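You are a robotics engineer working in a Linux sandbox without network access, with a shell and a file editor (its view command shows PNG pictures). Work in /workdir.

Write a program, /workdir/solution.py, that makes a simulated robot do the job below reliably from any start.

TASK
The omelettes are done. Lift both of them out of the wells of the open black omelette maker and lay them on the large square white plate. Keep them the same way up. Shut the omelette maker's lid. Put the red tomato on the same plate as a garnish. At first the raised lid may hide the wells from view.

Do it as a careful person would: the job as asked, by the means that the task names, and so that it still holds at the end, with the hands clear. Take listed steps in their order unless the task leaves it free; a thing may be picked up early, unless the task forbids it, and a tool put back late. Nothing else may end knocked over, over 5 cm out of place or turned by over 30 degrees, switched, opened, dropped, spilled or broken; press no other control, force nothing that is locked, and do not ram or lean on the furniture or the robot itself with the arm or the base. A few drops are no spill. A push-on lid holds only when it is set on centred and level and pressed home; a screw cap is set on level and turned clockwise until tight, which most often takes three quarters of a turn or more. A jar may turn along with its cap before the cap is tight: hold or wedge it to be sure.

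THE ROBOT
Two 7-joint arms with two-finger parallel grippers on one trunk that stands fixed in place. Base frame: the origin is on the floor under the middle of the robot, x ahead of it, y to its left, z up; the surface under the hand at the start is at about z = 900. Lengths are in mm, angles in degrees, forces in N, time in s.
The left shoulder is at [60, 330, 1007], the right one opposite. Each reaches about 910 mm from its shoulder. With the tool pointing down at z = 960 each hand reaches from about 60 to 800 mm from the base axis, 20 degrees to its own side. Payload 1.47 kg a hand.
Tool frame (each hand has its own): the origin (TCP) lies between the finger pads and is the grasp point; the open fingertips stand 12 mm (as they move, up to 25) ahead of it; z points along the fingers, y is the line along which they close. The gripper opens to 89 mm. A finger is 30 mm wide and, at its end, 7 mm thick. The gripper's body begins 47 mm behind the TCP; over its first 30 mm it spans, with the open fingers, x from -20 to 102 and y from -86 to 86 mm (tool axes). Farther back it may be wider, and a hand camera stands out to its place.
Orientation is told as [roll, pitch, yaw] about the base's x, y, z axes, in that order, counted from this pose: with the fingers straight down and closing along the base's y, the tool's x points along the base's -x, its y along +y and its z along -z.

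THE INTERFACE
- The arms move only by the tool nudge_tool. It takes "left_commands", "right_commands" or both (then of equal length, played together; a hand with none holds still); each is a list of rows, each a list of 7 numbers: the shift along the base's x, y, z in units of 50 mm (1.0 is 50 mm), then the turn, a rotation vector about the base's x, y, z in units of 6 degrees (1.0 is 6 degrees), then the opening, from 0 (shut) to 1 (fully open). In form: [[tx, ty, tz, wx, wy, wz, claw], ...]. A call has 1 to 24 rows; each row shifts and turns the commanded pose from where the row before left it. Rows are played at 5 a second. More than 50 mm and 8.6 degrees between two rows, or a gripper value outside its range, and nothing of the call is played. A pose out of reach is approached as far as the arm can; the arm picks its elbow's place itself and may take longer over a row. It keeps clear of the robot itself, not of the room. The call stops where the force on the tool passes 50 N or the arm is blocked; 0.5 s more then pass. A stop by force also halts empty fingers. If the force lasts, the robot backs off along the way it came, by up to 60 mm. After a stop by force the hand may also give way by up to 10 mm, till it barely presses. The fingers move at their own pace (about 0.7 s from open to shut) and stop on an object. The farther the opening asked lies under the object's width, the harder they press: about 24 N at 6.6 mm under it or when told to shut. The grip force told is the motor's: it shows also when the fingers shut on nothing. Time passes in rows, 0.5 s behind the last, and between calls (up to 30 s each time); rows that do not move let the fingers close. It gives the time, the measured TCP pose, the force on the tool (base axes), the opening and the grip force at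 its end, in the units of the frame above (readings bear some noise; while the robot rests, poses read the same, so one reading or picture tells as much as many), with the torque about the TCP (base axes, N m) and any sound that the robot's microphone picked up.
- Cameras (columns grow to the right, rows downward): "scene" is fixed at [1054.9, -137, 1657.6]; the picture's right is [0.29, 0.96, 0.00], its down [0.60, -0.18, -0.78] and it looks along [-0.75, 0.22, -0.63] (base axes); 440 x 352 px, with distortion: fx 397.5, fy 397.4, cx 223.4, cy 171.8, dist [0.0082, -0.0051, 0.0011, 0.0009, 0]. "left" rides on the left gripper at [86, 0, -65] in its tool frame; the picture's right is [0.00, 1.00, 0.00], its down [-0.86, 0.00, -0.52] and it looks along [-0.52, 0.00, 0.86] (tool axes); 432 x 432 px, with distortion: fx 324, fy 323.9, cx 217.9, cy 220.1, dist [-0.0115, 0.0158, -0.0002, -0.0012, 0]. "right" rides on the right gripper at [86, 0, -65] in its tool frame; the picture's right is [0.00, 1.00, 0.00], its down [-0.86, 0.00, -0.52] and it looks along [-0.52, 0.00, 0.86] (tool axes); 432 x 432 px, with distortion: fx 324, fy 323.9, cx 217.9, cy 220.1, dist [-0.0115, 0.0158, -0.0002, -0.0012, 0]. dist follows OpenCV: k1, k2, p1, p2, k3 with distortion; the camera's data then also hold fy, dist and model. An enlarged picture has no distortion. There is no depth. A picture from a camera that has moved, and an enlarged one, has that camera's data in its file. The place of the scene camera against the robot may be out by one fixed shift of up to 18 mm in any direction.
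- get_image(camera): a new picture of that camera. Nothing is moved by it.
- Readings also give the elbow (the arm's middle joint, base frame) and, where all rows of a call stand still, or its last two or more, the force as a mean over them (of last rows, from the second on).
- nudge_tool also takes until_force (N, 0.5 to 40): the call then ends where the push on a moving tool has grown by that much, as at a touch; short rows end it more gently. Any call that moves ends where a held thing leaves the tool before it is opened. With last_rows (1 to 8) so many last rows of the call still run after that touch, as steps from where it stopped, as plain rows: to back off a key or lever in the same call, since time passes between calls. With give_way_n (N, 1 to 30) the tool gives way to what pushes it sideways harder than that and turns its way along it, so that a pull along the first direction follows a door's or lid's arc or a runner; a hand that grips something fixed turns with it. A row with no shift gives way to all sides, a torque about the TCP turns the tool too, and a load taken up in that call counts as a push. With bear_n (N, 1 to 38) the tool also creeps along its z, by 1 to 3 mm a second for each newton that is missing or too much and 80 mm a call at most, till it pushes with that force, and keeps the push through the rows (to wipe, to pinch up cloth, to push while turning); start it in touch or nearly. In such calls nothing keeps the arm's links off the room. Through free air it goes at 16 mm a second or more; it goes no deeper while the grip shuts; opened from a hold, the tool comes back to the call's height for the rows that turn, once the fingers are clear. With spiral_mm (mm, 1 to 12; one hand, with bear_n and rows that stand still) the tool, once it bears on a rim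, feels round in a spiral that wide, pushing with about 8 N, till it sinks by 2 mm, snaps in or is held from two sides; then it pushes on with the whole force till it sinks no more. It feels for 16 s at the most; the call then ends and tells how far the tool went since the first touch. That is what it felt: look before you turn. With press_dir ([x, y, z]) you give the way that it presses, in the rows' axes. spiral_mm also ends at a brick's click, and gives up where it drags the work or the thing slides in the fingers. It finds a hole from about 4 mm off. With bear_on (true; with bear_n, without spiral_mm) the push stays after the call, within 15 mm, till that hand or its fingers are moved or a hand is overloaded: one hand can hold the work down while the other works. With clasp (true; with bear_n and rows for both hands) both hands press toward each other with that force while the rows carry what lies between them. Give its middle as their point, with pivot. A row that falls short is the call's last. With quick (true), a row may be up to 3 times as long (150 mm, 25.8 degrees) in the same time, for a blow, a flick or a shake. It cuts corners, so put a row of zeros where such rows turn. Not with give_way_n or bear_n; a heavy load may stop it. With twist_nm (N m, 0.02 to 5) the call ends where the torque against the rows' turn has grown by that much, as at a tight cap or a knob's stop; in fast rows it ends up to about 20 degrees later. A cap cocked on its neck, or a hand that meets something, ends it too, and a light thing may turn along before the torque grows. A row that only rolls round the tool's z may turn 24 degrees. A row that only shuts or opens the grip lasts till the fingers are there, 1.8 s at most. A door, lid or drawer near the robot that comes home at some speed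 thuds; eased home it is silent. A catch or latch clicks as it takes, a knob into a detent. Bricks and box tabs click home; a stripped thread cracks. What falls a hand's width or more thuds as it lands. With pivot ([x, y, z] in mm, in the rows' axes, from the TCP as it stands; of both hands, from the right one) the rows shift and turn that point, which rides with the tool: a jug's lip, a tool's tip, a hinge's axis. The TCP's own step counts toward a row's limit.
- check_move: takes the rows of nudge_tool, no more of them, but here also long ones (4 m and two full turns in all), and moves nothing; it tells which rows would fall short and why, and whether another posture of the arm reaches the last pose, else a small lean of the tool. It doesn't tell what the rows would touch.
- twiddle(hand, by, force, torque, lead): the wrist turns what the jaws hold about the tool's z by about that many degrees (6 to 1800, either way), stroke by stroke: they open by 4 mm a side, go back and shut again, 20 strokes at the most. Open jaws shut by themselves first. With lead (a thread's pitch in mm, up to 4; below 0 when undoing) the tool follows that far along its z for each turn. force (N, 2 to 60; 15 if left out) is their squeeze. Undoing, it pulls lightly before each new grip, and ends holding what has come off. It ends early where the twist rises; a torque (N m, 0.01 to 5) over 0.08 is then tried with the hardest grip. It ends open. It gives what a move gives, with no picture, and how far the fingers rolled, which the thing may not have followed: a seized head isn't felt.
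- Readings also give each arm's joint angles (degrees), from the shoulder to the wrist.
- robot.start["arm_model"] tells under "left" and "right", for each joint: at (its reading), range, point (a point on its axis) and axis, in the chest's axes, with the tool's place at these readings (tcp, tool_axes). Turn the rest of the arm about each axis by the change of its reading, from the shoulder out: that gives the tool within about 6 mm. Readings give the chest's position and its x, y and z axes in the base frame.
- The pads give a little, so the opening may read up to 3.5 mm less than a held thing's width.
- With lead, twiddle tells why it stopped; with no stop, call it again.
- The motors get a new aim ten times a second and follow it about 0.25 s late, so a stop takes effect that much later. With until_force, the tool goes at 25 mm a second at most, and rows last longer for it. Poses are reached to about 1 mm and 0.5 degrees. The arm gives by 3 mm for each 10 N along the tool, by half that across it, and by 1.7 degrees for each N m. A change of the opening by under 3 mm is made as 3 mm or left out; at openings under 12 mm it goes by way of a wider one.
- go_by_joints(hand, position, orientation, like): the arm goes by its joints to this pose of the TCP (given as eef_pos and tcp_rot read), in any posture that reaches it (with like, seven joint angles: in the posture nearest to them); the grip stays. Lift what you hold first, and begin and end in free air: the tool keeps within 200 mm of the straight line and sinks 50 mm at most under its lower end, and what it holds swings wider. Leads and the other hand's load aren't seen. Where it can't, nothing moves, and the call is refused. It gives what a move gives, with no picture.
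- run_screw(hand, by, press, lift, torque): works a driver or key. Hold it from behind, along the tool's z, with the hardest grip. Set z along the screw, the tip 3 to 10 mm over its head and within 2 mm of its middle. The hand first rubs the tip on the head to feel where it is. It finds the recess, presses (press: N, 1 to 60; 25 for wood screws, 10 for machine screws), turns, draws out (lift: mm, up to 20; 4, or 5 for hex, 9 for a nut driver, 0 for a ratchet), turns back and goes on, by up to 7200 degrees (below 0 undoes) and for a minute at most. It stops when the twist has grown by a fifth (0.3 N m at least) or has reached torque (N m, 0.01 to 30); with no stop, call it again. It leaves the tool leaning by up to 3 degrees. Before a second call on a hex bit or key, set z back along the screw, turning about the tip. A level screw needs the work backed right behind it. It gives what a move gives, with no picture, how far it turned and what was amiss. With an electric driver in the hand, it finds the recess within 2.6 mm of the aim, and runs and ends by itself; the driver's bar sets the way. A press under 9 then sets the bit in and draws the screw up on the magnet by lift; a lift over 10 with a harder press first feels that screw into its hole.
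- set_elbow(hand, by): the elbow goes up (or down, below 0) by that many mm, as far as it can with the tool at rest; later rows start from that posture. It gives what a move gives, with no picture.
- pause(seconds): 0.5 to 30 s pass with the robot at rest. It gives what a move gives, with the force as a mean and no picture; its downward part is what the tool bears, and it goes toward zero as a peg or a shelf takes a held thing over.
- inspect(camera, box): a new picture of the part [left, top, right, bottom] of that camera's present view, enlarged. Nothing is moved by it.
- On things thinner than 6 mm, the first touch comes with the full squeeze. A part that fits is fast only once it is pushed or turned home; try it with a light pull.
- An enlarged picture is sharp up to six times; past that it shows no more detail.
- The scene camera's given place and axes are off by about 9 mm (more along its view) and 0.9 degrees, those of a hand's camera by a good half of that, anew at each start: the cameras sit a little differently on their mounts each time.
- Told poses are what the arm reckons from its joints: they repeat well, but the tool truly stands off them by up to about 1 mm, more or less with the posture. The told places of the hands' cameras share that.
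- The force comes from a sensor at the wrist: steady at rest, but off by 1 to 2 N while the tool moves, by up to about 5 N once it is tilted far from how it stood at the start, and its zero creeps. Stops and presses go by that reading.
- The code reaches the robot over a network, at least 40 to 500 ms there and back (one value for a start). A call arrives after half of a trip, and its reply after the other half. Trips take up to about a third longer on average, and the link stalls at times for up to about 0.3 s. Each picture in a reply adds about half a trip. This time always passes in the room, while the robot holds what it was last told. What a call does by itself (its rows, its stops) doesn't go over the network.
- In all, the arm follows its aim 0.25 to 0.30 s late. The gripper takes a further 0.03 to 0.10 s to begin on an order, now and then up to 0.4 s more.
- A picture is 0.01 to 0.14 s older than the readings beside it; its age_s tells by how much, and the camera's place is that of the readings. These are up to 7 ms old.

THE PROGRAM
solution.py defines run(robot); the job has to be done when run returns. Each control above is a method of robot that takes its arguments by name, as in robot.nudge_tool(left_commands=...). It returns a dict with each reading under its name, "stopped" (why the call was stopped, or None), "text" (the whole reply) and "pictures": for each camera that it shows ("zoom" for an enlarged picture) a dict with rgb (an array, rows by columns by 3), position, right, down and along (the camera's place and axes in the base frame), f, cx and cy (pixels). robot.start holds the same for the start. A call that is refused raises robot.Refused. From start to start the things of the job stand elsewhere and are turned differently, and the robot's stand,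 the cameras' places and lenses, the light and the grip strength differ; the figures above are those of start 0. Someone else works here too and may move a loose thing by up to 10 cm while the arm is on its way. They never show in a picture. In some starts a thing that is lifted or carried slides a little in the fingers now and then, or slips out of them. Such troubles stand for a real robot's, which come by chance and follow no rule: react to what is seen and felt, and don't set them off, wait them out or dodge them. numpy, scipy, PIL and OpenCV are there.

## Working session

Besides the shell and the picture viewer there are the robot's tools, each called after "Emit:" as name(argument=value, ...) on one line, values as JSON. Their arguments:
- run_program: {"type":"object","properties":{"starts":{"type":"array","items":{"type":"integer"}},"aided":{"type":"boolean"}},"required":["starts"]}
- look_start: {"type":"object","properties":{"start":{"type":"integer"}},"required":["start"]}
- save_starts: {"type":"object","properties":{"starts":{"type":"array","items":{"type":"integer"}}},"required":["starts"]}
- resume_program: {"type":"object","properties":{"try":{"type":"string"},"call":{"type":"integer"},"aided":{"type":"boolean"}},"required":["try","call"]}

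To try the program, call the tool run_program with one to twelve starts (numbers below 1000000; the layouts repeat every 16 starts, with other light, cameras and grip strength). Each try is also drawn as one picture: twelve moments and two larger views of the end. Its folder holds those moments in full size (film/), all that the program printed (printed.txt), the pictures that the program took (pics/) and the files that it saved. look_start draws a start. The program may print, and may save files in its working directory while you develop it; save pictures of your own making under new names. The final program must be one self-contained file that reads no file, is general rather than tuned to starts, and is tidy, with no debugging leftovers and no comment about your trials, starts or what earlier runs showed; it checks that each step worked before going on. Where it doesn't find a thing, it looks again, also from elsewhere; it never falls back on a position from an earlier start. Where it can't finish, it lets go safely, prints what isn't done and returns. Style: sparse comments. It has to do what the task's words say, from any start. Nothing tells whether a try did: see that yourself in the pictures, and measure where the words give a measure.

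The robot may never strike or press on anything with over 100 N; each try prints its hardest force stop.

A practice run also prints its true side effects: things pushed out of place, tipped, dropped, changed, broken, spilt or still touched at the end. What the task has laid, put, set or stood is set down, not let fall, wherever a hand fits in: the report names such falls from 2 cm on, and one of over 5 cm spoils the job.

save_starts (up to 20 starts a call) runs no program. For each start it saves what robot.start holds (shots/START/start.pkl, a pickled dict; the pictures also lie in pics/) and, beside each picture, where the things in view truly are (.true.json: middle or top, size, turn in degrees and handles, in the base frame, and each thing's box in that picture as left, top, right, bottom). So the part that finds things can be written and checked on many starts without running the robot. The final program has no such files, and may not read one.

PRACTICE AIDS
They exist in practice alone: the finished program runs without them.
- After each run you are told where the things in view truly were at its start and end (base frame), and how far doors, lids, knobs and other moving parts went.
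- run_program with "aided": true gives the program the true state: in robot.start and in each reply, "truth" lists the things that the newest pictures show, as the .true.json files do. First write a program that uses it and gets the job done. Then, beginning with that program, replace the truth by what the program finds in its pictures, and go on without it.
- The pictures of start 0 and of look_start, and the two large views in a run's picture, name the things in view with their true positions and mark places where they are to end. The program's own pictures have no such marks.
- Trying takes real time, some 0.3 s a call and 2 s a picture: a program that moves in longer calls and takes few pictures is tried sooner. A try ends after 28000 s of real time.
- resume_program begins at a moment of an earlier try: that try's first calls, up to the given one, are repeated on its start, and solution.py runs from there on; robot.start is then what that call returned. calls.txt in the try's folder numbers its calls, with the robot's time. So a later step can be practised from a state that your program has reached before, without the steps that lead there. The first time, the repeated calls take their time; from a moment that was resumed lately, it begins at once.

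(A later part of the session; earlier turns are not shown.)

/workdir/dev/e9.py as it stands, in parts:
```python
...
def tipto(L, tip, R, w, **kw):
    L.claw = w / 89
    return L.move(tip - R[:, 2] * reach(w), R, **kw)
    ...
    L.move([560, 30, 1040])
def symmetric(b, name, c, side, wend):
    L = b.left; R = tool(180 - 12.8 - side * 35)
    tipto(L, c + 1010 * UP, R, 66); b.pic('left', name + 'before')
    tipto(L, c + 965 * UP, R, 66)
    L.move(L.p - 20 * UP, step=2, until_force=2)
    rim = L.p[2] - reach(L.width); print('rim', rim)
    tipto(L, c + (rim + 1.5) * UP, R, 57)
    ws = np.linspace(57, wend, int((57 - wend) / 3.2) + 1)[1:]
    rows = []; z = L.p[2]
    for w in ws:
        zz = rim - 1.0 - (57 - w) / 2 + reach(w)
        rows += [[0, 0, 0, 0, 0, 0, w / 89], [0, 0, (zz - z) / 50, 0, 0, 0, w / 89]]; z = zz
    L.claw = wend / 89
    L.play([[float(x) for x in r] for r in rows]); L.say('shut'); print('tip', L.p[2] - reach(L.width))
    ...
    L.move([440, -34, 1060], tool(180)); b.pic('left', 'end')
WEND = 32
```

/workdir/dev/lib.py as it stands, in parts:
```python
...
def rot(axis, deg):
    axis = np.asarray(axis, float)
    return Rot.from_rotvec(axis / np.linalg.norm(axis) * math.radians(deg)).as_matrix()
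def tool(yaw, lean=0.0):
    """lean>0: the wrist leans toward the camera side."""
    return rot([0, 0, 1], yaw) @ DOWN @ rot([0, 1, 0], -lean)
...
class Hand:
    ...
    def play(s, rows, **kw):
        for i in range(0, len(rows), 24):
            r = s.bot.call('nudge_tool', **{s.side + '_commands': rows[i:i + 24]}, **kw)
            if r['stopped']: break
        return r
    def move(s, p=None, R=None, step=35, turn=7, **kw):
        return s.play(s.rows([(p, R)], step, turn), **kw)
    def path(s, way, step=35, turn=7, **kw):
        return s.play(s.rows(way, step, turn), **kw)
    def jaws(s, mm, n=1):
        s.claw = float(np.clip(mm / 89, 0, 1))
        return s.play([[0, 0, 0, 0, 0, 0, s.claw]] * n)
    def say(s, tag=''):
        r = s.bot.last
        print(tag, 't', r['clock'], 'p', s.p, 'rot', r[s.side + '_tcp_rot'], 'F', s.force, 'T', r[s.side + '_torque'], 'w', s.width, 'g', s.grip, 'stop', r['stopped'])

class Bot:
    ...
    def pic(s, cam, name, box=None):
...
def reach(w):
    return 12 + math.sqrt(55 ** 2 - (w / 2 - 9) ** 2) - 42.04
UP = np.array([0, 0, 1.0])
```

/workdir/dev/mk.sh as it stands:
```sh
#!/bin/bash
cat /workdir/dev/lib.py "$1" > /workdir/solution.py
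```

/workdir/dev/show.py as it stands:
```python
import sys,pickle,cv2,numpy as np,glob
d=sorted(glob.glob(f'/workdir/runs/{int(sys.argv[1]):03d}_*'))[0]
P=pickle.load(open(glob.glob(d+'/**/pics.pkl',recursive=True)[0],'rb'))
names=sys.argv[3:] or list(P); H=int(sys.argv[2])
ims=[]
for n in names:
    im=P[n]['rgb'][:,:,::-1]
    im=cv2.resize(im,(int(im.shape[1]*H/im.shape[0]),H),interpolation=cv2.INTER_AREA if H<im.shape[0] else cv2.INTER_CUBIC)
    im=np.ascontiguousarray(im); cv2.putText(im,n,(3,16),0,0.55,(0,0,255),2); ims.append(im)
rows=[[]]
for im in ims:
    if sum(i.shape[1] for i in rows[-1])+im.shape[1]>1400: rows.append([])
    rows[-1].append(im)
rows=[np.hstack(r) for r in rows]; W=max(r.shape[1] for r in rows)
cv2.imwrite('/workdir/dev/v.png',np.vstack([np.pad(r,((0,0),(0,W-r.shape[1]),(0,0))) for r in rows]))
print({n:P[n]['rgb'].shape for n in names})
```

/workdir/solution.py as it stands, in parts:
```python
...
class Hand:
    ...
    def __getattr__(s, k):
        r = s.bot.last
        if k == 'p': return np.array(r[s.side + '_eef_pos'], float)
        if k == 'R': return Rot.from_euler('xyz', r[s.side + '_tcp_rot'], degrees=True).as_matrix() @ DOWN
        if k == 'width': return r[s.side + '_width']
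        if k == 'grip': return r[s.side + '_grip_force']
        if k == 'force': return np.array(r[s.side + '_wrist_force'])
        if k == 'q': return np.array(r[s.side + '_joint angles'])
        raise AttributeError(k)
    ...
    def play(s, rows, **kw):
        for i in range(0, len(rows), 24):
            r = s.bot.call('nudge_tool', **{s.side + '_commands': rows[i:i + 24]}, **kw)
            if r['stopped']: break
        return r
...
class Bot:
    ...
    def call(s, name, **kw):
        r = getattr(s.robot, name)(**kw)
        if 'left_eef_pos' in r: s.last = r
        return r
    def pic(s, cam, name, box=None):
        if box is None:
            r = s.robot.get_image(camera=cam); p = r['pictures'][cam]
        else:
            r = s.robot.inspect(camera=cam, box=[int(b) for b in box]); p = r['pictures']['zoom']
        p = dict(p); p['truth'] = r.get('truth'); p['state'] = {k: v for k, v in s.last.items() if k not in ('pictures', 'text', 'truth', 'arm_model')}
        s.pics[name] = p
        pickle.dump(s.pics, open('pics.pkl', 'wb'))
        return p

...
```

Emit:
resume_program(try="003_start0", call=5, aided=true)

```text
start 0: the program ran to its end; ended at 63 s after 26 calls; force stops 0; side effects: none; picture: runs/012_start0/film.png
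truly, at the start (base frame, mm): omelette middle [575.0, 162.0, 948.0]; square dinner plate middle [446.0, -34.0, 915.0], turned 89.0 degrees; omelette middle [598.0, 262.0, 948.0]; omelette maker lid middle [489.0, 234.0, 1038.0], turned to 99.0 degrees (shut 0.0, open 99.0); tomato middle [389.0, -233.0, 934.0]; omelette maker switch middle [469.0, 238.0, 1032.0], turned to -11.0 degrees (shut -11.0, open 11.0); spinach leaf middle [546.0, -177.0, 979.0], turned -167.0 degrees; spinach leaf middle [559.0, -184.0, 975.0], turned -8.0 degrees; spinach leaf middle [564.0, -185.0, 970.0], turned -38.0 degrees; spinach leaf middle [554.0, -203.0, 968.0], turned -20.0 degrees; spinach leaf middle [553.0, -179.0, 954.0], turned 68.0 degrees; spinach leaf middle [571.0, -215.0, 984.0], turned 131.0 degrees; spinach leaf middle [595.0, -179.0, 988.0], turned -95.0 degrees; spinach leaf middle [578.0, -153.0, 958.0], turned -119.0 degrees; spinach leaf middle [588.0, -189.0, 978.0], turned -87.0 degrees; spinach leaf middle [599.0, -159.0, 971.0], turned 100.0 degrees
truly, at the end (base frame, mm): omelette middle [570.0, 162.0, 947.0]; square dinner plate middle [446.0, -35.0, 915.0], turned 89.0 degrees; omelette middle [573.0, 213.0, 961.0]; omelette maker lid middle [489.0, 234.0, 1038.0], turned to 99.0 degrees (shut 0.0, open 99.0); tomato middle [389.0, -233.0, 934.0]; omelette maker middle [620.0, 204.0, 933.0], turned 77.0 degrees; parsley sprig middle [661.0, 375.0, 941.0], turned 92.0 degrees; leaf-shaped mat middle [545.0, 409.0, 901.0], its own corners [[761.0, 250.0, 902.0], [696.0, 491.0, 901.0], [455.0, 595.0, 901.0], [424.0, 244.0, 901.0]], 100% lying open; parsley bunch middle [565.0, 443.0, 962.0], turned 90.0 degrees; square cheese bowl middle [735.0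, 3.0, 930.0], turned 94.0 degrees; crocheted raffia mat middle [720.0, -36.0, 902.0], its own corners [[995.0, -98.0, 902.0], [686.0, 243.0, 903.0], [450.0, 29.0, 902.0], [745.0, -299.0, 902.0]], 100% lying open; flat woven place mat middle [821.0, 199.0, 901.0], its own corners [[1030.0, 25.0, 901.0], [904.0, 457.0, 901.0], [614.0, 372.0, 901.0], [740.0, -60.0, 901.0]], 100% lying open; spinach leaf middle [598.0, -144.0, 967.0], turned -65.0 degrees; spinach leaf middle [578.0, -153.0, 958.0], turned -119.0 degrees; spinach leaf middle [606.0, -156.0, 975.0], turned 150.0 degrees; spinach leaf middle [599.0, -159.0, 971.0], turned 100.0 degrees
truly, parts that move: omelette maker lid turns from 0 (shut) to 99 (open) degrees: 99 at the start, 99 to 99 on the way, 99 at the end; omelette maker switch turns from -11 (shut) to 11 (open) degrees: -11 at the start, -11 to -11 on the way, -11 at the end
rim 953.3284104476537
shut t 23.9 p [575.3 162.8 966.7] rot [0.3, -0.2, -157.7] F [-0.3  0.   4.1] T [-0.02, 0.0, 0.0] w 31.7 g 2.9 stop None
tip 942.1682353226506
lift t 26.2 p [574.6 162.8 997.3] rot [0.2, -0.2, -157.7] F [ 0.   0.  -0.6] T [-0.02, 0.02, 0.0] w 30.2 g 0.9 stop None
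[([577.0, 164.0, 962.0], 987.0), ([598.0, 262.0, 948.0], 960.0)]
over t 28.5 p [553.   66.9 997.3] rot [0.1, -0.2, -157.7] F [0.1 0.  0. ] T [-0.01, 0.01, 0.0] w 29.9 g 0.1 stop stopped in row 4 (left hand): the held thing left the tool; the commanded pose is now the measured one
down t 39.2 p [466.2 -43.6 935.4] rot [0.2, -0.3, -157.7] F [-0.2 -0.1  0.8] T [-0.04, 0.04, 0.02] w 29.9 g 0.1 stop stopped in row 17 (left hand): the force on the tool changed by as much as was asked; the commanded pose now lies on the row's line, as far along as the tool got
rim 954.4012500158024
shut t 57.4 p [599.  261.9 968.2] rot [-0.1, 0.1, 132.3] F [-0.2  0.1  4.4] T [-0.02, 0.02, 0.01] w 32.0 g 3.4 stop None
tip 943.6872732120567
lift t 59.7 p [598.2 263.  998.1] rot [-0.1, 0.0, 132.3] F [-0.2  0.2 -0.6] T [-0.04, -0.03, 0.01] w 31.0 g 0.5 stop None
[([570.0, 162.0, 948.0], 961.0), ([599.0, 260.0, 962.0], 984.0)]
```

```bash
cd /workdir; python3 dev/show.py 12 280 Alift Aover Blift Bover end
```

```text
Traceback (most recent call last):
  File "/workdir/dev/show.py", line 7, in <module>
    im=P[n]['rgb'][:,:,::-1]
       ~^^^
KeyError: 'Bover'
```

View /workdir/dev/v.png

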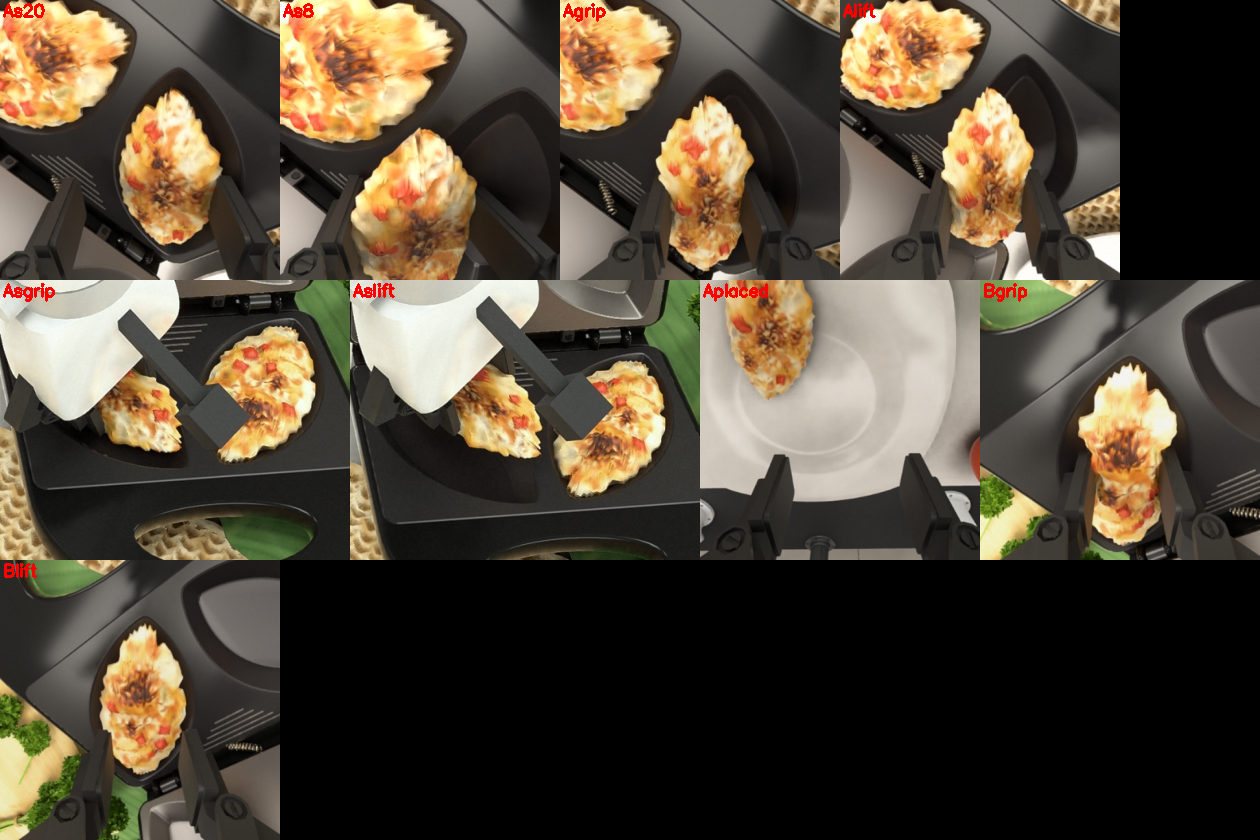

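```bash
cd /workdir; sed -i 's/^names=sys.argv\[3:\] or list(P);/names=[n for n in sys.argv[3:] if n in P] or list(P);/' dev/show.py; python3 dev/show.py 12 340 Abefore Alift Bbefore Blift
```

```text
{'Abefore': (432, 432, 3), 'Alift': (432, 432, 3), 'Bbefore': (432, 432, 3), 'Blift': (432, 432, 3)}
```

View /workdir/dev/v.png

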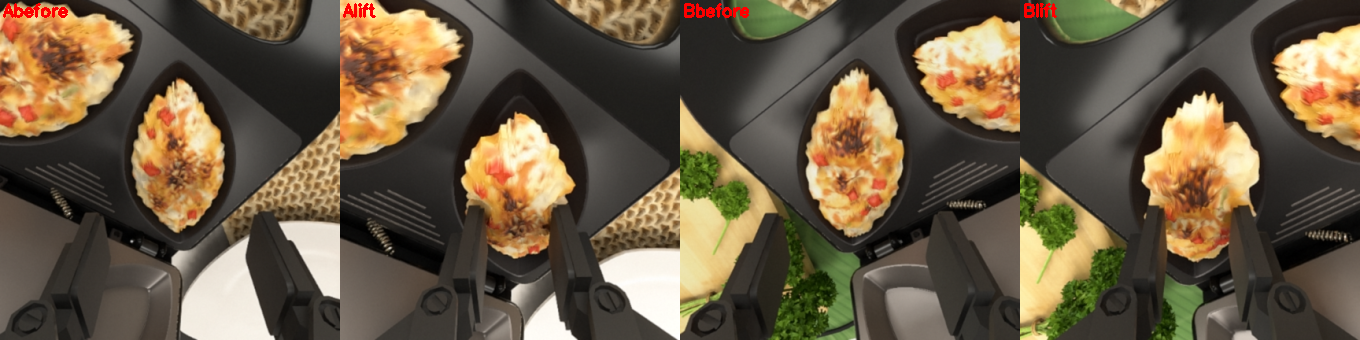

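```bash
cd /workdir; python3 - <<'E'
s=open('dev/e9.py').read()
i=s.index('def symmetric'); j=s.index('def run')
s=s[:i]+'''def symmetric(b, name, c, side, wend):
    L = b.left; R = tool(180 - 12.8 - side * 35)
    tipto(L, c + 1010 * UP, R, 56); b.pic('left', name + 'before')
    tipto(L, c + 958 * UP, R, 56)
    for w in np.arange(56, wend - 1, -4):
        L.claw = w / 89
        L.play([[0, 0, 0, 0, 0, 0, L.claw]] * 5, bear_n=BEAR)
        print(w, L.width, 'tip %.1f' % (L.p[2] - reach(L.width)), L.force, L.grip, b.last['clock'])
    b.pic('left', name + 'grip')
'''+s[j:].replace('WEND = 32','WEND = 28; BEAR = 7')
open('dev/e9.py','w').write(s)
E
dev/mk.sh dev/e9.py
```

```text
(no output)
```

Emit:
resume_program(try="003_start0", call=5, aided=true)

```text
start 0: the program ran to its end; ended at 91 s after 44 calls; force stops 0; side effects: none; picture: runs/013_start0/film.png
truly, at the start (base frame, mm): omelette middle [575.0, 162.0, 948.0]; square dinner plate middle [446.0, -34.0, 915.0], turned 89.0 degrees; omelette middle [598.0, 262.0, 948.0]; omelette maker lid middle [489.0, 234.0, 1038.0], turned to 99.0 degrees (shut 0.0, open 99.0); tomato middle [389.0, -233.0, 934.0]; omelette maker switch middle [469.0, 238.0, 1032.0], turned to -11.0 degrees (shut -11.0, open 11.0); spinach leaf middle [546.0, -177.0, 979.0], turned -167.0 degrees; spinach leaf middle [559.0, -184.0, 975.0], turned -8.0 degrees; spinach leaf middle [564.0, -185.0, 970.0], turned -38.0 degrees; spinach leaf middle [554.0, -203.0, 968.0], turned -20.0 degrees; spinach leaf middle [553.0, -179.0, 954.0], turned 68.0 degrees; spinach leaf middle [571.0, -215.0, 984.0], turned 131.0 degrees; spinach leaf middle [595.0, -179.0, 988.0], turned -95.0 degrees; spinach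 leaf middle [578.0, -153.0, 958.0], turned -119.0 degrees; spinach leaf middle [588.0, -189.0, 978.0], turned -87.0 degrees; spinach leaf middle [599.0, -159.0, 971.0], turned 100.0 degrees
truly, at the end (base frame, mm): omelette middle [445.0, -68.0, 918.0]; square dinner plate middle [446.0, -35.0, 915.0], turned 89.0 degrees; omelette middle [446.0, -1.0, 919.0]; omelette maker lid middle [489.0, 233.0, 1038.0], turned to 99.0 degrees (shut 0.0, open 99.0); tomato middle [389.0, -233.0, 934.0]; spinach leaf middle [546.0, -177.0, 979.0], turned -167.0 degrees; spinach leaf middle [578.0, -153.0, 958.0], turned -119.0 degrees; spinach leaf middle [559.0, -184.0, 975.0], turned -8.0 degrees; spinach leaf middle [553.0, -179.0, 954.0], turned 68.0 degrees; spinach leaf middle [598.0, -144.0, 967.0], turned -65.0 degrees; spinach leaf middle [599.0, -159.0, 971.0], turned 100.0 degrees; spinach leaf middle [606.0, -156.0, 975.0], turned 150.0 degrees; spinach leaf middle [554.0, -203.0, 968.0], turned -20.0 degrees; spinach leaf middle [595.0, -179.0, 988.0], turned -95.0 degrees; spinach leaf middle [588.0, -189.0, 978.0], turned -87.0 degrees; spinach leaf middle [585.0, -164.0, 932.0], turned 15.0 degrees
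truly, parts that move: omelette maker lid turns from 0 (shut) to 99 (open) degrees: 99 at the start, 99 to 99 on the way, 99 at the end; omelette maker switch turns from -11 (shut) to 11 (open) degrees: -11 at the start, -11 to -11 on the way, -11 at the end
56 56.5 tip 951.8 [-3.2  0.4  7.8] 1.2 18.1
52 52.6 tip 947.8 [-1.4 -0.8  6.6] 0.5 20.2
48 44.6 tip 945.4 [-1.2 -0.1  8.1] 0.5 22.3
44 44.6 tip 945.5 [-1.2 -1.3  6.7] 1.2 24.2
40 37.1 tip 942.0 [-0.5 -1.4  7. ] 1.4 26.8
36 35.6 tip 940.4 [-0.5 -0.4  7.2] 0.0 28.9
32 29.2 tip 938.8 [-0.2 -0.5  6.8] 3.9 31.0
28 29.2 tip 938.8 [-0.3 -0.4  6.7] 3.3 32.9
lift t 35.8 p [574.8 162.9 991.3] rot [0.0, 0.3, -157.9] F [ 0.1  0.2 -0.6] T [-0.04, 0.01, 0.0] w 28.8 g 2.4 stop None
[([574.0, 163.0, 972.0], 988.0), ([598.0, 262.0, 948.0], 960.0)]
over t 39.2 p [446.  -67.1 974.8] rot [0.0, 0.2, -179.9] F [ 0.1  0.3 -0.9] T [-0.04, 0.03, 0.0] w 28.8 g 3.0 stop None
down t 42.9 p [445.8 -68.  939.3] rot [0.0, 0.1, -179.9] F [ 0.1  0.1 -0.1] T [-0.02, 0.02, 0.01] w 28.8 g 3.2 stop stopped in row 11 (left hand): the force on the tool changed by as much as was asked; the commanded pose now lies on the row's line, as far along as the tool got
56 56.2 tip 950.8 [ 0.2 -0.1  4. ] 0.1 54.7
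52 51.1 tip 947.5 [-0.6  0.3  6.3] 0.1 57.3
48 47.9 tip 945.4 [-0.3  0.3  7.8] 0.2 60.0
44 40.7 tip 943.8 [-1.3  0.3  7.5] 2.1 62.1
40 39.6 tip 943.4 [-1.2 -0.8  8.8] 0.1 64.5
36 34.6 tip 940.5 [-1.5 -0.6  7.5] 1.3 66.6
32 31.3 tip 939.1 [-2.  -0.2  7.7] 1.9 68.8
28 28.4 tip 939.2 [-1.2  0.6  7.4] 2.9 70.9
lift t 73.8 p [597.7 262.3 992. ] rot [-0.1, -0.2, 132.4] F [ 0.4  0.1 -0.7] T [0.0, 0.06, 0.0] w 28.1 g 2.6 stop None
[([445.0, -68.0, 918.0], 933.0), ([598.0, 262.0, 975.0], 990.0)]
over t 78.3 p [446.2  -1.1 975.2] rot [0.3, 0.0, -179.8] F [ 0.1  0.  -0.3] T [0.01, 0.02, 0.01] w 28.1 g 2.6 stop None
down t 82.2 p [446.3  -1.1 936.6] rot [0.2, 0.0, -179.9] F [-0.1  0.2  0.4] T [-0.03, 0.01, 0.01] w 28.1 g 2.3 stop stopped in row 12 (left hand): the force on the tool changed by as much as was asked; the commanded pose now lies on the row's line, as far along as the tool got
```

```bash
cd /workdir; cut -c1-200 runs/013_start0/printed.txt | head -11; python3 dev/show.py 13 280 Alift Aover Blift Bover end
```

```text
56 56.5 tip 951.8 [-3.2  0.4  7.8] 1.2 18.1
52 52.6 tip 947.8 [-1.4 -0.8  6.6] 0.5 20.2
48 44.6 tip 945.4 [-1.2 -0.1  8.1] 0.5 22.3
44 44.6 tip 945.5 [-1.2 -1.3  6.7] 1.2 24.2
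40 37.1 tip 942.0 [-0.5 -1.4  7. ] 1.4 26.8
36 35.6 tip 940.4 [-0.5 -0.4  7.2] 0.0 28.9
32 29.2 tip 938.8 [-0.2 -0.5  6.8] 3.9 31.0
28 29.2 tip 938.8 [-0.3 -0.4  6.7] 3.3 32.9
lift t 35.8 p [574.8 162.9 991.3] rot [0.0, 0.3, -157.9] F [ 0.1  0.2 -0.6] T [-0.04, 0.01, 0.0] w 28.8 g 2.4 stop None
[([574.0, 163.0, 972.0], 988.0), ([598.0, 262.0, 948.0], 960.0)]
over t 39.2 p [446.  -67.1 974.8] rot [0.0, 0.2, -179.9] F [ 0.1  0.3 -0.9] T [-0.04, 0.03, 0.0] w 28.8 g 3.0 stop None
{'Alift': (432, 432, 3), 'Aover': (432, 432, 3), 'Blift': (432, 432, 3), 'Bover': (432, 432, 3), 'end': (432, 432, 3)}
```

View /workdir/dev/v.png

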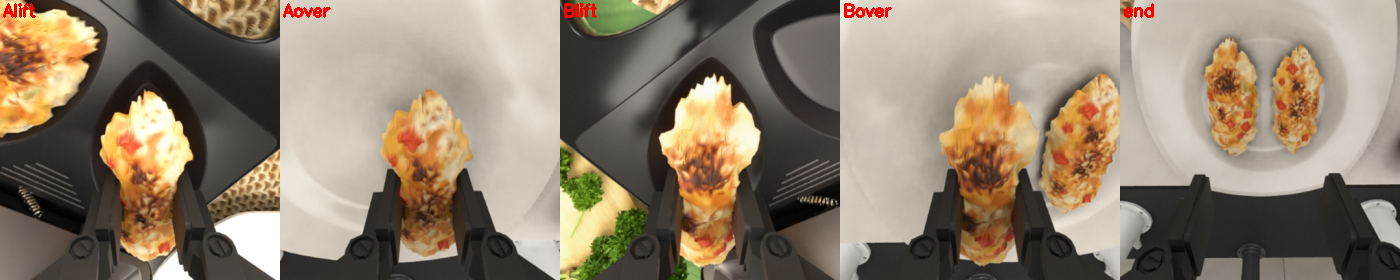

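```bash
cd /workdir; tail -1 runs/013_start0/calls.txt; cat > dev/e10.py <<'E'

def lid(p):
    return [t['now'] for t in p['truth'] if t['name'] == 'omelette maker lid']
def run(robot):
    b = Bot(robot); L, Rr = b.left, b.right
    h = -12.8; a = math.radians(h); u = np.array([math.cos(a), math.sin(a), 0]); v = np.array([-u[1], u[0], 0])
    piv = np.array([518, 228, 954.])
    def pose(th, phi, depth=16):
        t = math.radians(th); e = u * math.cos(t) + UP * math.sin(t); n = -u * math.sin(t) + UP * math.cos(t)
        R = rot(v, -phi) @ tool(h + 90)
        return piv + 204 * e + 8 * n + R[:, 2] * (depth - 24.5), R
    L.claw = 50 / 89
    L.path([([420, 0, 1150], tool(130)), ([400, 150, 1235], rot(v, -25) @ tool(h + 90)), pose(99, 60, -40)]); L.say('ready'); print(L.q, b.last['left_elbow'])
    b.pic('scene', 'ready')
    L.move(*pose(99, 60), step=8); L.say('in'); print(L.q, b.last['left_elbow'])
    b.pic('left', 'in')
    L.jaws(0); L.say('shut')
    for th in [90, 80, 70, 60, 50, 40, 30, 20, 12, 6, 3]:
        phi = min(60, th + 12)
        L.move(*pose(th, phi), step=12, turn=4)
        p = b.pic('left', 'l%d' % th); print(th, lid(p), L.force, b.last['left_torque'], L.width, L.q, b.last['stopped'])
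        if th in (60, 20, 3): b.pic('scene', 's%d' % th)
    L.move(*pose(-2, 12), step=2, until_force=5); L.say('home')
    p = b.pic('left', 'home'); print(lid(p))
    r = L.jaws(45); print(r['text'][-200:])
    L.move(L.p - L.R[:, 2] * 60); L.say('out')
    p = b.pic('left', 'out'); print(lid(p))
E
dev/mk.sh dev/e10.py
```

```text
49 90.6 s get_image
```

Emit:
resume_program(try="013_start0", call=49, aided=true)

```text
start 0: the program ran to its end; ended at 133 s after 35 calls; force stops 0; side effects: none; picture: runs/014_start0/film.png
truly, at the start (base frame, mm): omelette middle [575.0, 162.0, 948.0]; square dinner plate middle [446.0, -34.0, 915.0], turned 89.0 degrees; omelette middle [598.0, 262.0, 948.0]; omelette maker lid middle [489.0, 234.0, 1038.0], turned to 99.0 degrees (shut 0.0, open 99.0); tomato middle [389.0, -233.0, 934.0]; omelette maker switch middle [469.0, 238.0, 1032.0], turned to -11.0 degrees (shut -11.0, open 11.0); spinach leaf middle [546.0, -177.0, 979.0], turned -167.0 degrees; spinach leaf middle [559.0, -184.0, 975.0], turned -8.0 degrees; spinach leaf middle [564.0, -185.0, 970.0], turned -38.0 degrees; spinach leaf middle [554.0, -203.0, 968.0], turned -20.0 degrees; spinach leaf middle [553.0, -179.0, 954.0], turned 68.0 degrees; spinach leaf middle [571.0, -215.0, 984.0], turned 131.0 degrees; spinach leaf middle [595.0, -179.0, 988.0], turned -95.0 degrees; spinach leaf middle [578.0, -153.0, 958.0], turned -119.0 degrees; spinach leaf middle [588.0, -189.0, 978.0], turned -87.0 degrees; spinach leaf middle [599.0, -159.0, 971.0], turned 100.0 degrees
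truly, at the end (base frame, mm): omelette middle [445.0, -68.0, 918.0]; square dinner plate middle [446.0, -35.0, 915.0], turned 89.0 degrees; omelette middle [446.0, -1.0, 919.0]; omelette maker lid middle [600.0, 210.0, 970.0], turned to -0.0 degrees (shut 0.0, open 99.0); tomato middle [389.0, -233.0, 934.0]; omelette maker switch middle [598.0, 211.0, 991.0], turned to -11.0 degrees (shut -11.0, open 11.0); omelette maker middle [617.0, 205.0, 932.0], turned 76.0 degrees; flat woven place mat middle [821.0, 199.0, 901.0], its own corners [[1030.0, 25.0, 901.0], [904.0, 457.0, 901.0], [614.0, 372.0, 901.0], [740.0, -60.0, 901.0]], 100% lying open; parsley sprig middle [661.0, 375.0, 941.0], turned 92.0 degrees; square cheese bowl middle [735.0, 3.0, 930.0], turned 94.0 degrees; crocheted raffia mat middle [720.0, -36.0, 902.0], its own corners [[995.0, -98.0, 902.0], [684.0, 242.0, 903.0], [450.0, 29.0, 902.0], [745.0, -299.0, 902.0]], 100% lying open; parsley bunch middle [565.0, 443.0, 962.0], turned 90.0 degrees; leaf-shaped mat middle [545.0, 408.0, 901.0], its own corners [[759.0, 250.0, 902.0], [696.0, 491.0, 901.0], [455.0, 595.0, 901.0], [425.0, 243.0, 901.0]], 100% lying open; mushroom slice middle [851.0, -34.0, 945.0], turned 54.0 degrees; mushroom slice middle [866.0, -29.0, 951.0], turned 166.0 degrees; mushroom slice middle [849.0, -47.0, 961.0], turned 61.0 degrees
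truly, parts that move: omelette maker lid turns from 0 (shut) to 99 (open) degrees: 99 at the start, -0 to 99 on the way, -0 at the end; omelette maker switch turns from -11 (shut) to 11 (open) degrees: -11 at the start, -11 to -11 on the way, -11 at the end
ready t 96.9 p [ 424.9  248.6 1186.2] rot [-59.9, 0.0, 77.4] F [1.4 1.1 0.8] T [-0.01, 0.24, -0.12] w 50.0 g 0.1 stop None
[ 44.1 -64.6 -22.  151.5 -50.8  37.3 -53.5] [-100.9, 514.0, 1177.2]
in t 99.8 p [ 471.7  239.8 1159.2] rot [-59.9, 0.0, 77.5] F [1.4 1.  0.7] T [-0.01, 0.22, -0.11] w 50.0 g 0.0 stop None
[ 42.6 -52.5 -27.4 150.  -57.   25.3 -49. ] [-74.1, 486.0, 1222.0]
shut t 102.0 p [ 471.3  239.6 1158.9] rot [-59.8, 0.3, 77.2] F [1.4 1.4 0.7] T [-0.11, 0.27, 0.03] w 26.6 g 23.4 stop None
90 [90.5] [-0.4  4.4  2.5] [-0.17, 0.61, 0.15] 27.4 [ 43.8 -44.5 -29.5 145.1 -57.3  21.4 -47.6] None
80 [80.8] [0.6 3.9 1. ] [-0.27, 0.53, 0.31] 27.7 [ 44.4 -35.3 -31.9 140.1 -58.4  15.5 -45.7] None
70 [72.1] [1.5 3.6 0.9] [-0.07, 0.46, 0.05] 26.6 [ 47.8 -27.5 -36.4 135.4 -56.4  10.7 -47.8] None
60 [61.9] [5.9 1.1 2.3] [-0.25, -0.15, 0.06] 25.2 [ 49.1 -18.4 -40.  131.4 -54.9   4.  -46.9] None
50 [52.9] [ 5.  -0.2  9.6] [-0.07, 0.81, 0.01] 25.6 [ 52.7 -11.3 -44.2 128.  -49.1   1.2 -49.5] None
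40 [41.2] [ 7.6 -1.   7.7] [-0.14, 0.61, -0.01] 25.9 [ 76.9  -4.7 -64.9 123.3 -16.2   6.9 -77.7] None
30 [30.6] [7.1 1.4 4.2] [-0.21, 0.63, 0.02] 26.3 [  78.7   13.2  -69.1  112.4   28.1   22.5 -109.7] None
20 [20.9] [4.6 1.9 1.2] [0.03, 0.37, 0.04] 26.3 [  64.9   23.   -60.   101.    33.2   38.1 -111.7] None
12 [13.5] [-1.   3.6 -0.7] [0.12, 0.25, -0.08] 26.3 [  56.9   29.9  -55.7   91.9   34.4   49.1 -110.8] None
6 [8.3] [-1.3  3.1 -2.2] [0.08, 0.07, -0.24] 26.3 [  50.9   35.7  -52.7   83.4   34.6   58.1 -109.2] None
3 [6.4] [0.2 0.6 0.3] [0.08, 0.36, -0.17] 25.9 [  48.4   37.8  -51.4   80.1   34.8   61.4 -108.7] None
home t 128.9 p [714.7 184.1 982.1] rot [-14.7, 0.1, 77.4] F [0.1 0.2 0.5] T [-0.05, 0.07, -0.02] w 25.9 g 23.9 stop stopped in row 4 (left hand): the force on the tool changed by as much as was asked; the commanded pose now lies on the row's line, as far along as the tool got
[6.4]
ow: [0.8, -383.1, 1293.9]
left joints allow a turn about the tool's z of: [70.0, -290.0]
chest position: [0.0, -0.2, 1007.1]
chest axes: [[1.0, 0.0, 0.0], [0.0, 1.0, 0.0], [0.0, 0.0, 1.0]]
heard: thud
out t 132.2 p [ 699.8  187.4 1039.8] rot [-14.6, 0.2, 77.5] F [0.3 0.5 0. ] T [-0.06, 0.06, 0.0] w 44.6 g 0.0 stop None
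[-0.0]
```

```bash
cd /workdir; cut -c1-200 runs/014_start0/printed.txt | head -8; python3 dev/show.py 14 300 ready s60 s3 in l60 l20 home
```

```text
ready t 96.9 p [ 424.9  248.6 1186.2] rot [-59.9, 0.0, 77.4] F [1.4 1.1 0.8] T [-0.01, 0.24, -0.12] w 50.0 g 0.1 stop None
[ 44.1 -64.6 -22.  151.5 -50.8  37.3 -53.5] [-100.9, 514.0, 1177.2]
in t 99.8 p [ 471.7  239.8 1159.2] rot [-59.9, 0.0, 77.5] F [1.4 1.  0.7] T [-0.01, 0.22, -0.11] w 50.0 g 0.0 stop None
[ 42.6 -52.5 -27.4 150.  -57.   25.3 -49. ] [-74.1, 486.0, 1222.0]
shut t 102.0 p [ 471.3  239.6 1158.9] rot [-59.8, 0.3, 77.2] F [1.4 1.4 0.7] T [-0.11, 0.27, 0.03] w 26.6 g 23.4 stop None
90 [90.5] [-0.4  4.4  2.5] [-0.17, 0.61, 0.15] 27.4 [ 43.8 -44.5 -29.5 145.1 -57.3  21.4 -47.6] None
80 [80.8] [0.6 3.9 1. ] [-0.27, 0.53, 0.31] 27.7 [ 44.4 -35.3 -31.9 140.1 -58.4  15.5 -45.7] None
70 [72.1] [1.5 3.6 0.9] [-0.07, 0.46, 0.05] 26.6 [ 47.8 -27.5 -36.4 135.4 -56.4  10.7 -47.8] None
{'ready': (352, 440, 3), 's60': (352, 440, 3), 's3': (352, 440, 3), 'in': (432, 432, 3), 'l60': (432, 432, 3), 'l20': (432, 432, 3), 'home': (432, 432, 3)}
```

View /workdir/dev/v.png

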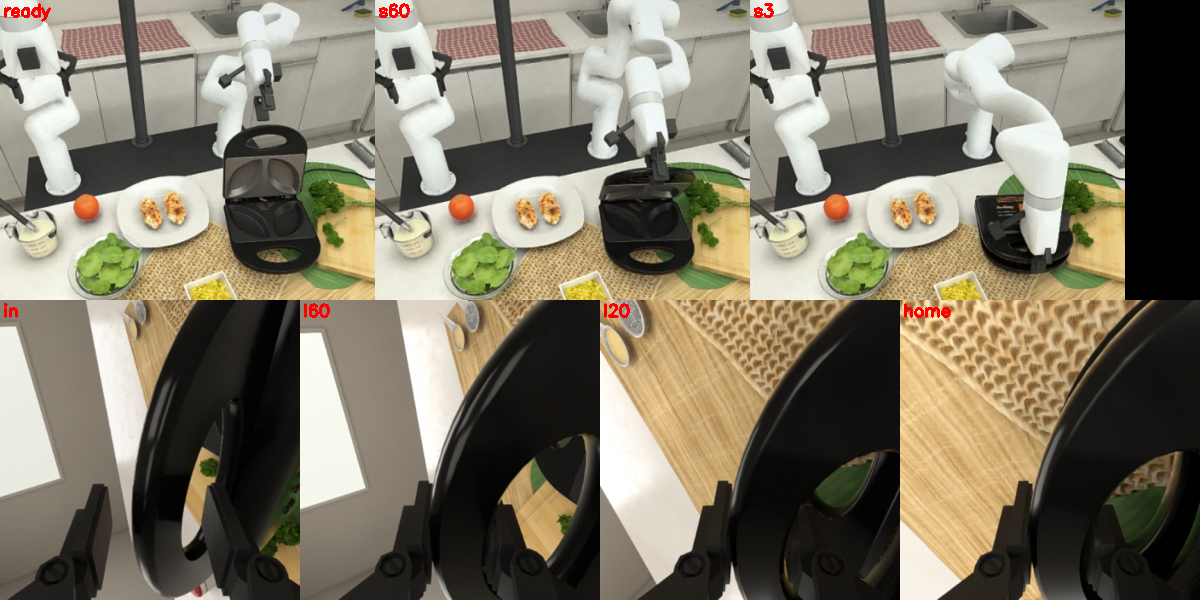

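```bash
cd /workdir; cat > dev/aided.py <<'E'
import math, pickle
import numpy as np, cv2
from scipy.spatial.transform import Rotation as Rot

UP = np.array([0.0, 0.0, 1.0])
DOWN = np.diag([-1.0, 1.0, -1.0])
TABLE = 900.0
def unit(a): return a / np.linalg.norm(a)
def rot(axis, deg): return Rot.from_rotvec(unit(np.asarray(axis, float)) * math.radians(deg)).as_matrix()
def tool(yaw): return rot(UP, yaw) @ DOWN
def heading(deg): return np.array([math.cos(math.radians(deg)), math.sin(math.radians(deg)), 0.0])
def at(p, z): return np.array([p[0], p[1], z], float)
def reach(w): return math.sqrt(55 ** 2 - (w / 2 - 9) ** 2) - 30.0

class Arm:
    def __init__(s, bot, side):
        s.bot, s.side = bot, side
        s.opening = 89.0
        s.shoulder = np.array(bot.last['chest position']) + bot.last['arm_model'][side]['point'][0]
    def read(s, k): return np.array(s.bot.last[f'{s.side}_{k}'], float)
    p = property(lambda s: s.read('eef_pos'))
    R = property(lambda s: Rot.from_euler('xyz', s.read('tcp_rot'), degrees=True).as_matrix() @ DOWN)
    width = property(lambda s: float(s.read('width')))
    grip = property(lambda s: float(s.read('grip_force')))
    force = property(lambda s: s.read('wrist_force'))
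    tip = property(lambda s: s.p + s.R[:, 2] * reach(s.width))
    def stretch(s, p, R):
        d = p - 247 * R[:, 2] - s.shoulder
        a = d @ R[:, 2]
        return math.hypot(a, math.sqrt(d @ d - a * a) - 76)
    def leaned(s, p, R, limit=632):
        axis = np.cross(p - s.shoulder, UP)
        for deg in range(46):
            Q = rot(axis, deg) @ R
            if s.stretch(p, Q) <= limit: break
        return Q
    def rows(s, way, step, turn, start=None):
        p, R = start or (s.p, s.R); out = []
        for q, Q in way:
            w = np.degrees(Rot.from_matrix(Q @ R.T).as_rotvec())
            n = max(1, math.ceil(max(np.linalg.norm(q - p) / step, np.linalg.norm(w) / turn)))
            out += [[*((q - p) / n / 50), *(w / n / 6), s.opening / 89]] * n
            p, R = q, Q
        return out
    def play(s, rows, **kw):
        for i in range(0, len(rows), 24):
            r = s.bot.call('nudge_tool', **{s.side + '_commands': np.array(rows[i:i + 24], float).tolist()}, **kw)
            if r['stopped']: return r['stopped']
    def move(s, *way, step=35, turn=7, start=None, **kw):
        r = s.play(s.rows(way, step, turn, start), **kw)
        e = np.linalg.norm(s.p - way[-1][0])
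        if not kw and (r or e > 3): print('   !! off by %.1f' % e, r, s.p, way[-1][0])
        return r
    def shift(s, d, **kw): return s.move((s.p + d, s.R), **kw)
    def jaws(s, mm, n=1, **kw):
        s.opening = float(np.clip(mm, 0, 89))
        return s.play([[0, 0, 0, 0, 0, 0, s.opening / 89]] * n, **kw)
    def say(s, tag):
        r = s.bot.last
        print(tag, r['clock'], s.p, 'F', s.force, 'w', s.width, 'g', s.grip, 'q', s.read('joint angles').round())

class Bot:
    def __init__(s, robot):
        s.robot, s.last, s.pics, s.log = robot, robot.start, {}, []
        s.left, s.right = Arm(s, 'left'), Arm(s, 'right')
        s.truth = {}
        s.note(robot.start)
        for c, p in robot.start['pictures'].items(): s.keep('start_' + c, p, robot.start)
    def note(s, r):
        if r.get('truth'):
            oms = [t for t in r['truth'] if t['name'] == 'omelette']
            for t in r['truth']:
                old = s.truth.get(t['name'])
                if old and t['name'] in ('tomato', 'square dinner plate', 'omelette maker') and np.linalg.norm(np.subtract(old['centre'], t['centre'])) > 8:
                    print('   ** moved', t['name'], old['centre'], t['centre'])
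                s.truth[t['name']] = t
            s.oms = oms
    def call(s, name, **kw):
        r = getattr(s.robot, name)(**kw)
        if 'left_eef_pos' in r:
            s.last = r; s.log.append((r['clock'], r['left_joint angles'], r['right_joint angles']))
            if 'heard' in r['text']: print('   heard', r['clock'], r['text'].split('heard')[1][:40])
        return r
    def keep(s, name, p, r):
        p = dict(p); p['truth'] = r.get('truth'); p['state'] = {k: v for k, v in s.last.items() if k not in ('pictures', 'text', 'truth')}
        s.pics[name] = p
    def pic(s, cam, name):
        r = s.robot.get_image(camera=cam); s.note(r)
        s.keep(name, r['pictures'][cam], r)

def run(robot):
    b = Bot(robot)
    try: job(b)
    finally:
        b.pics['log'] = b.log
        pickle.dump(b.pics, open('pics.pkl', 'wb'))

def job(b):
    L, Rr = b.left, b.right
    def maker():
        t = b.truth['omelette maker lid']; h = math.degrees(math.atan2(t['axis'][0], -t['axis'][1]))
        return np.array(t['pivot']), h, heading(h), heading(h + 90)
    def plate(): return np.array(b.truth['square dinner plate']['centre'])
    def observe():
        p = at(plate() + [-190, -190, 0], 1260)
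        Rr.move((p, rot([1, 0, 0], 15) @ tool(-5)))
    observe(); b.pic('right', 'obs0'); Rr.say('obs')
    piv, h, u, v = maker()
    def M(a, c, z): return at(piv + a * u + c * v, z)
    def pose(p, yaw): return p, L.leaned(p, tool(yaw))
    L.move(pose(M(-190, 0, 1260), h)); b.pic('left', 'behind0')
    L.move(pose(M(-150, -30, 1240), h + 90)); b.pic('left', 'turn')
    L.move(pose(M(-70, -30, 1215), h + 180)); b.pic('left', 'turned')
    L.move(pose(M(30, -20, 1205), h + 180), pose(M(65, -10, 1140), h + 180), pose(M(68, 0, 1060), h + 180)); L.say('overview')
    b.pic('left', 'overview'); b.pic('scene', 's_overview')
    for side in (-1, 1):
        n = 'AB'[side > 0]
        c = M(70, 51 * side, 0); yaw = h + 180 - 35 * side
        L.opening = 56
        L.move(pose(at(c, 1025), yaw)); b.pic('left', n + 'hover')
        t = min(b.oms, key=lambda t: np.linalg.norm(np.subtract(t['centre'], c)[:2])); c = np.array(t['centre'])
        L.move(pose(at(c, 962 + reach(56)), yaw)); b.pic('left', n + 'low'); L.say('low')
        for w in range(56, 27, -4):
            L.jaws(w, 5, bear_n=7)
        print('tip %.1f' % L.tip[2], L.force, L.grip, L.width)
        z = 974 + reach(28)
        L.move(pose(at(c, z), yaw), step=8); L.say('lift'); b.pic('left', n + 'lift')
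        pc = plate(); goal = pc + [18, 36 * side, 0]; gy = 180 - 20 * side
        r = L.move(pose(M(70, -135, z), yaw), pose(at(goal, z - 28), gy), step=25)
        L.say('over'); b.pic('left', n + 'over'); b.pic('right', n + 'obs'); b.pic('scene', 's_' + n + 'over')
        goal = plate() + [18, 36 * side, 0]
        L.move(pose(at(goal, z - 32), gy))
        L.move(pose(at(goal, 925), gy), step=3, until_force=1.2); print('down tip %.1f' % L.tip[2])
        L.opening = 52; L.shift(1.0 * UP)
        L.move(pose(at(goal + [-20, 0, 0], 1030), gy)); b.pic('left', n + 'placed')
        print([(t['centre'], t['top_z']) for t in b.oms])
        if side < 0: L.move(pose(M(70, -150, 1025), h + 180))
    L.opening = 50
    L.move(pose(M(-100, -230, 1130), 130), pose(M(-190, -120, 1240), 70), pose(M(-190, 0, 1250), h)); b.pic('left', 'behind1'); b.pic('right', 'obs1')
    piv, h, u, v = maker()
    def grip(th, phi, depth=12):
        t = math.radians(th); e = u * math.cos(t) + UP * math.sin(t); n = -u * math.sin(t) + UP * math.cos(t)
        R = rot(v, -phi) @ tool(h + 90)
        return piv + 204 * e + 8 * n + R[:, 2] * (depth - 24.5), R
    L.move((M(-150, 0, 1235), rot(v, -25) @ tool(h + 90)), grip(99, 55, -35)); b.pic('left', 'ready'); L.say('ready')
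    L.move(grip(99, 55), step=8); L.jaws(0); L.say('pinch')
    prev = grip(99, 55); f0 = L.force
    for seg in ([90, 80], [70, 60], [50, 40], [30, 20], [14, 10]):
        way = [grip(th, min(55, th + 20)) for th in seg]
        L.move(*way, step=14, turn=4, start=prev); prev = way[-1]
        print(seg[-1], L.force - f0, L.width, L.read('joint angles').round())
    L.move(grip(-2, 20), step=3, until_force=5, start=prev); b.pic('left', 'landed'); print('landed', b.truth['omelette maker lid']['now'])
    for w in range(29, 50, 3): L.jaws(w)
    L.shift(-60 * L.R[:, 2]); b.pic('left', 'shut')
    L.move(pose(M(20, 0, 1130), h + 45), pose(M(-80, 0, 1180), h)); b.pic('left', 'shut2'); b.pic('scene', 's_shut')
    print('lid', b.truth['omelette maker lid']['now'])
    L.move(pose(M(-170, 60, 1240), h))
    t = np.array(b.truth['tomato']['centre'])
    Rr.move((at(t + [-80, 0, 0], 1200), tool(-10))); b.pic('right', 'tom0')
    yaw = -90 if t[0] < plate()[0] + 40 else -170
    t = np.array(b.truth['tomato']['centre'])
    Rr.move((at(t, 1130), tool(yaw / 2)), (at(t, 1040), tool(yaw))); b.pic('right', 'tom1'); Rr.say('tom1')
    t = np.array(b.truth['tomato']['centre'])
    Rr.move((at(t, 995), tool(yaw))); b.pic('right', 'tom2')
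    t = np.array(b.truth['tomato']['centre'])
    Rr.move((at(t, 995), tool(yaw)), (at(t, 940), tool(yaw)), step=12); b.pic('right', 'tom3')
    for w in range(76, 55, -3):
        Rr.jaws(w); print('  ', w, Rr.width, Rr.grip)
        if Rr.grip > 3: break
    z = 985 if yaw == -90 else 1060
    Rr.move((at(t, z), tool(yaw)), step=12); Rr.say('tlift')
    goal = plate() + [-42, 0, 0]
    Rr.move((at(goal, z), tool(-90)), (at(goal, 975), tool(-90)), step=25); b.pic('right', 'tomover'); b.pic('left', 'tomobs')
    Rr.move((at(goal, 935), tool(-90)), step=2, until_force=2); Rr.say('tdown')
    Rr.jaws(80)
    Rr.shift(90 * UP); b.pic('right', 'tomplaced')
    observe(); b.pic('right', 'obs2'); b.pic('scene', 's_end')
E
cp dev/aided.py solution.py
```

```text
(no output)
```

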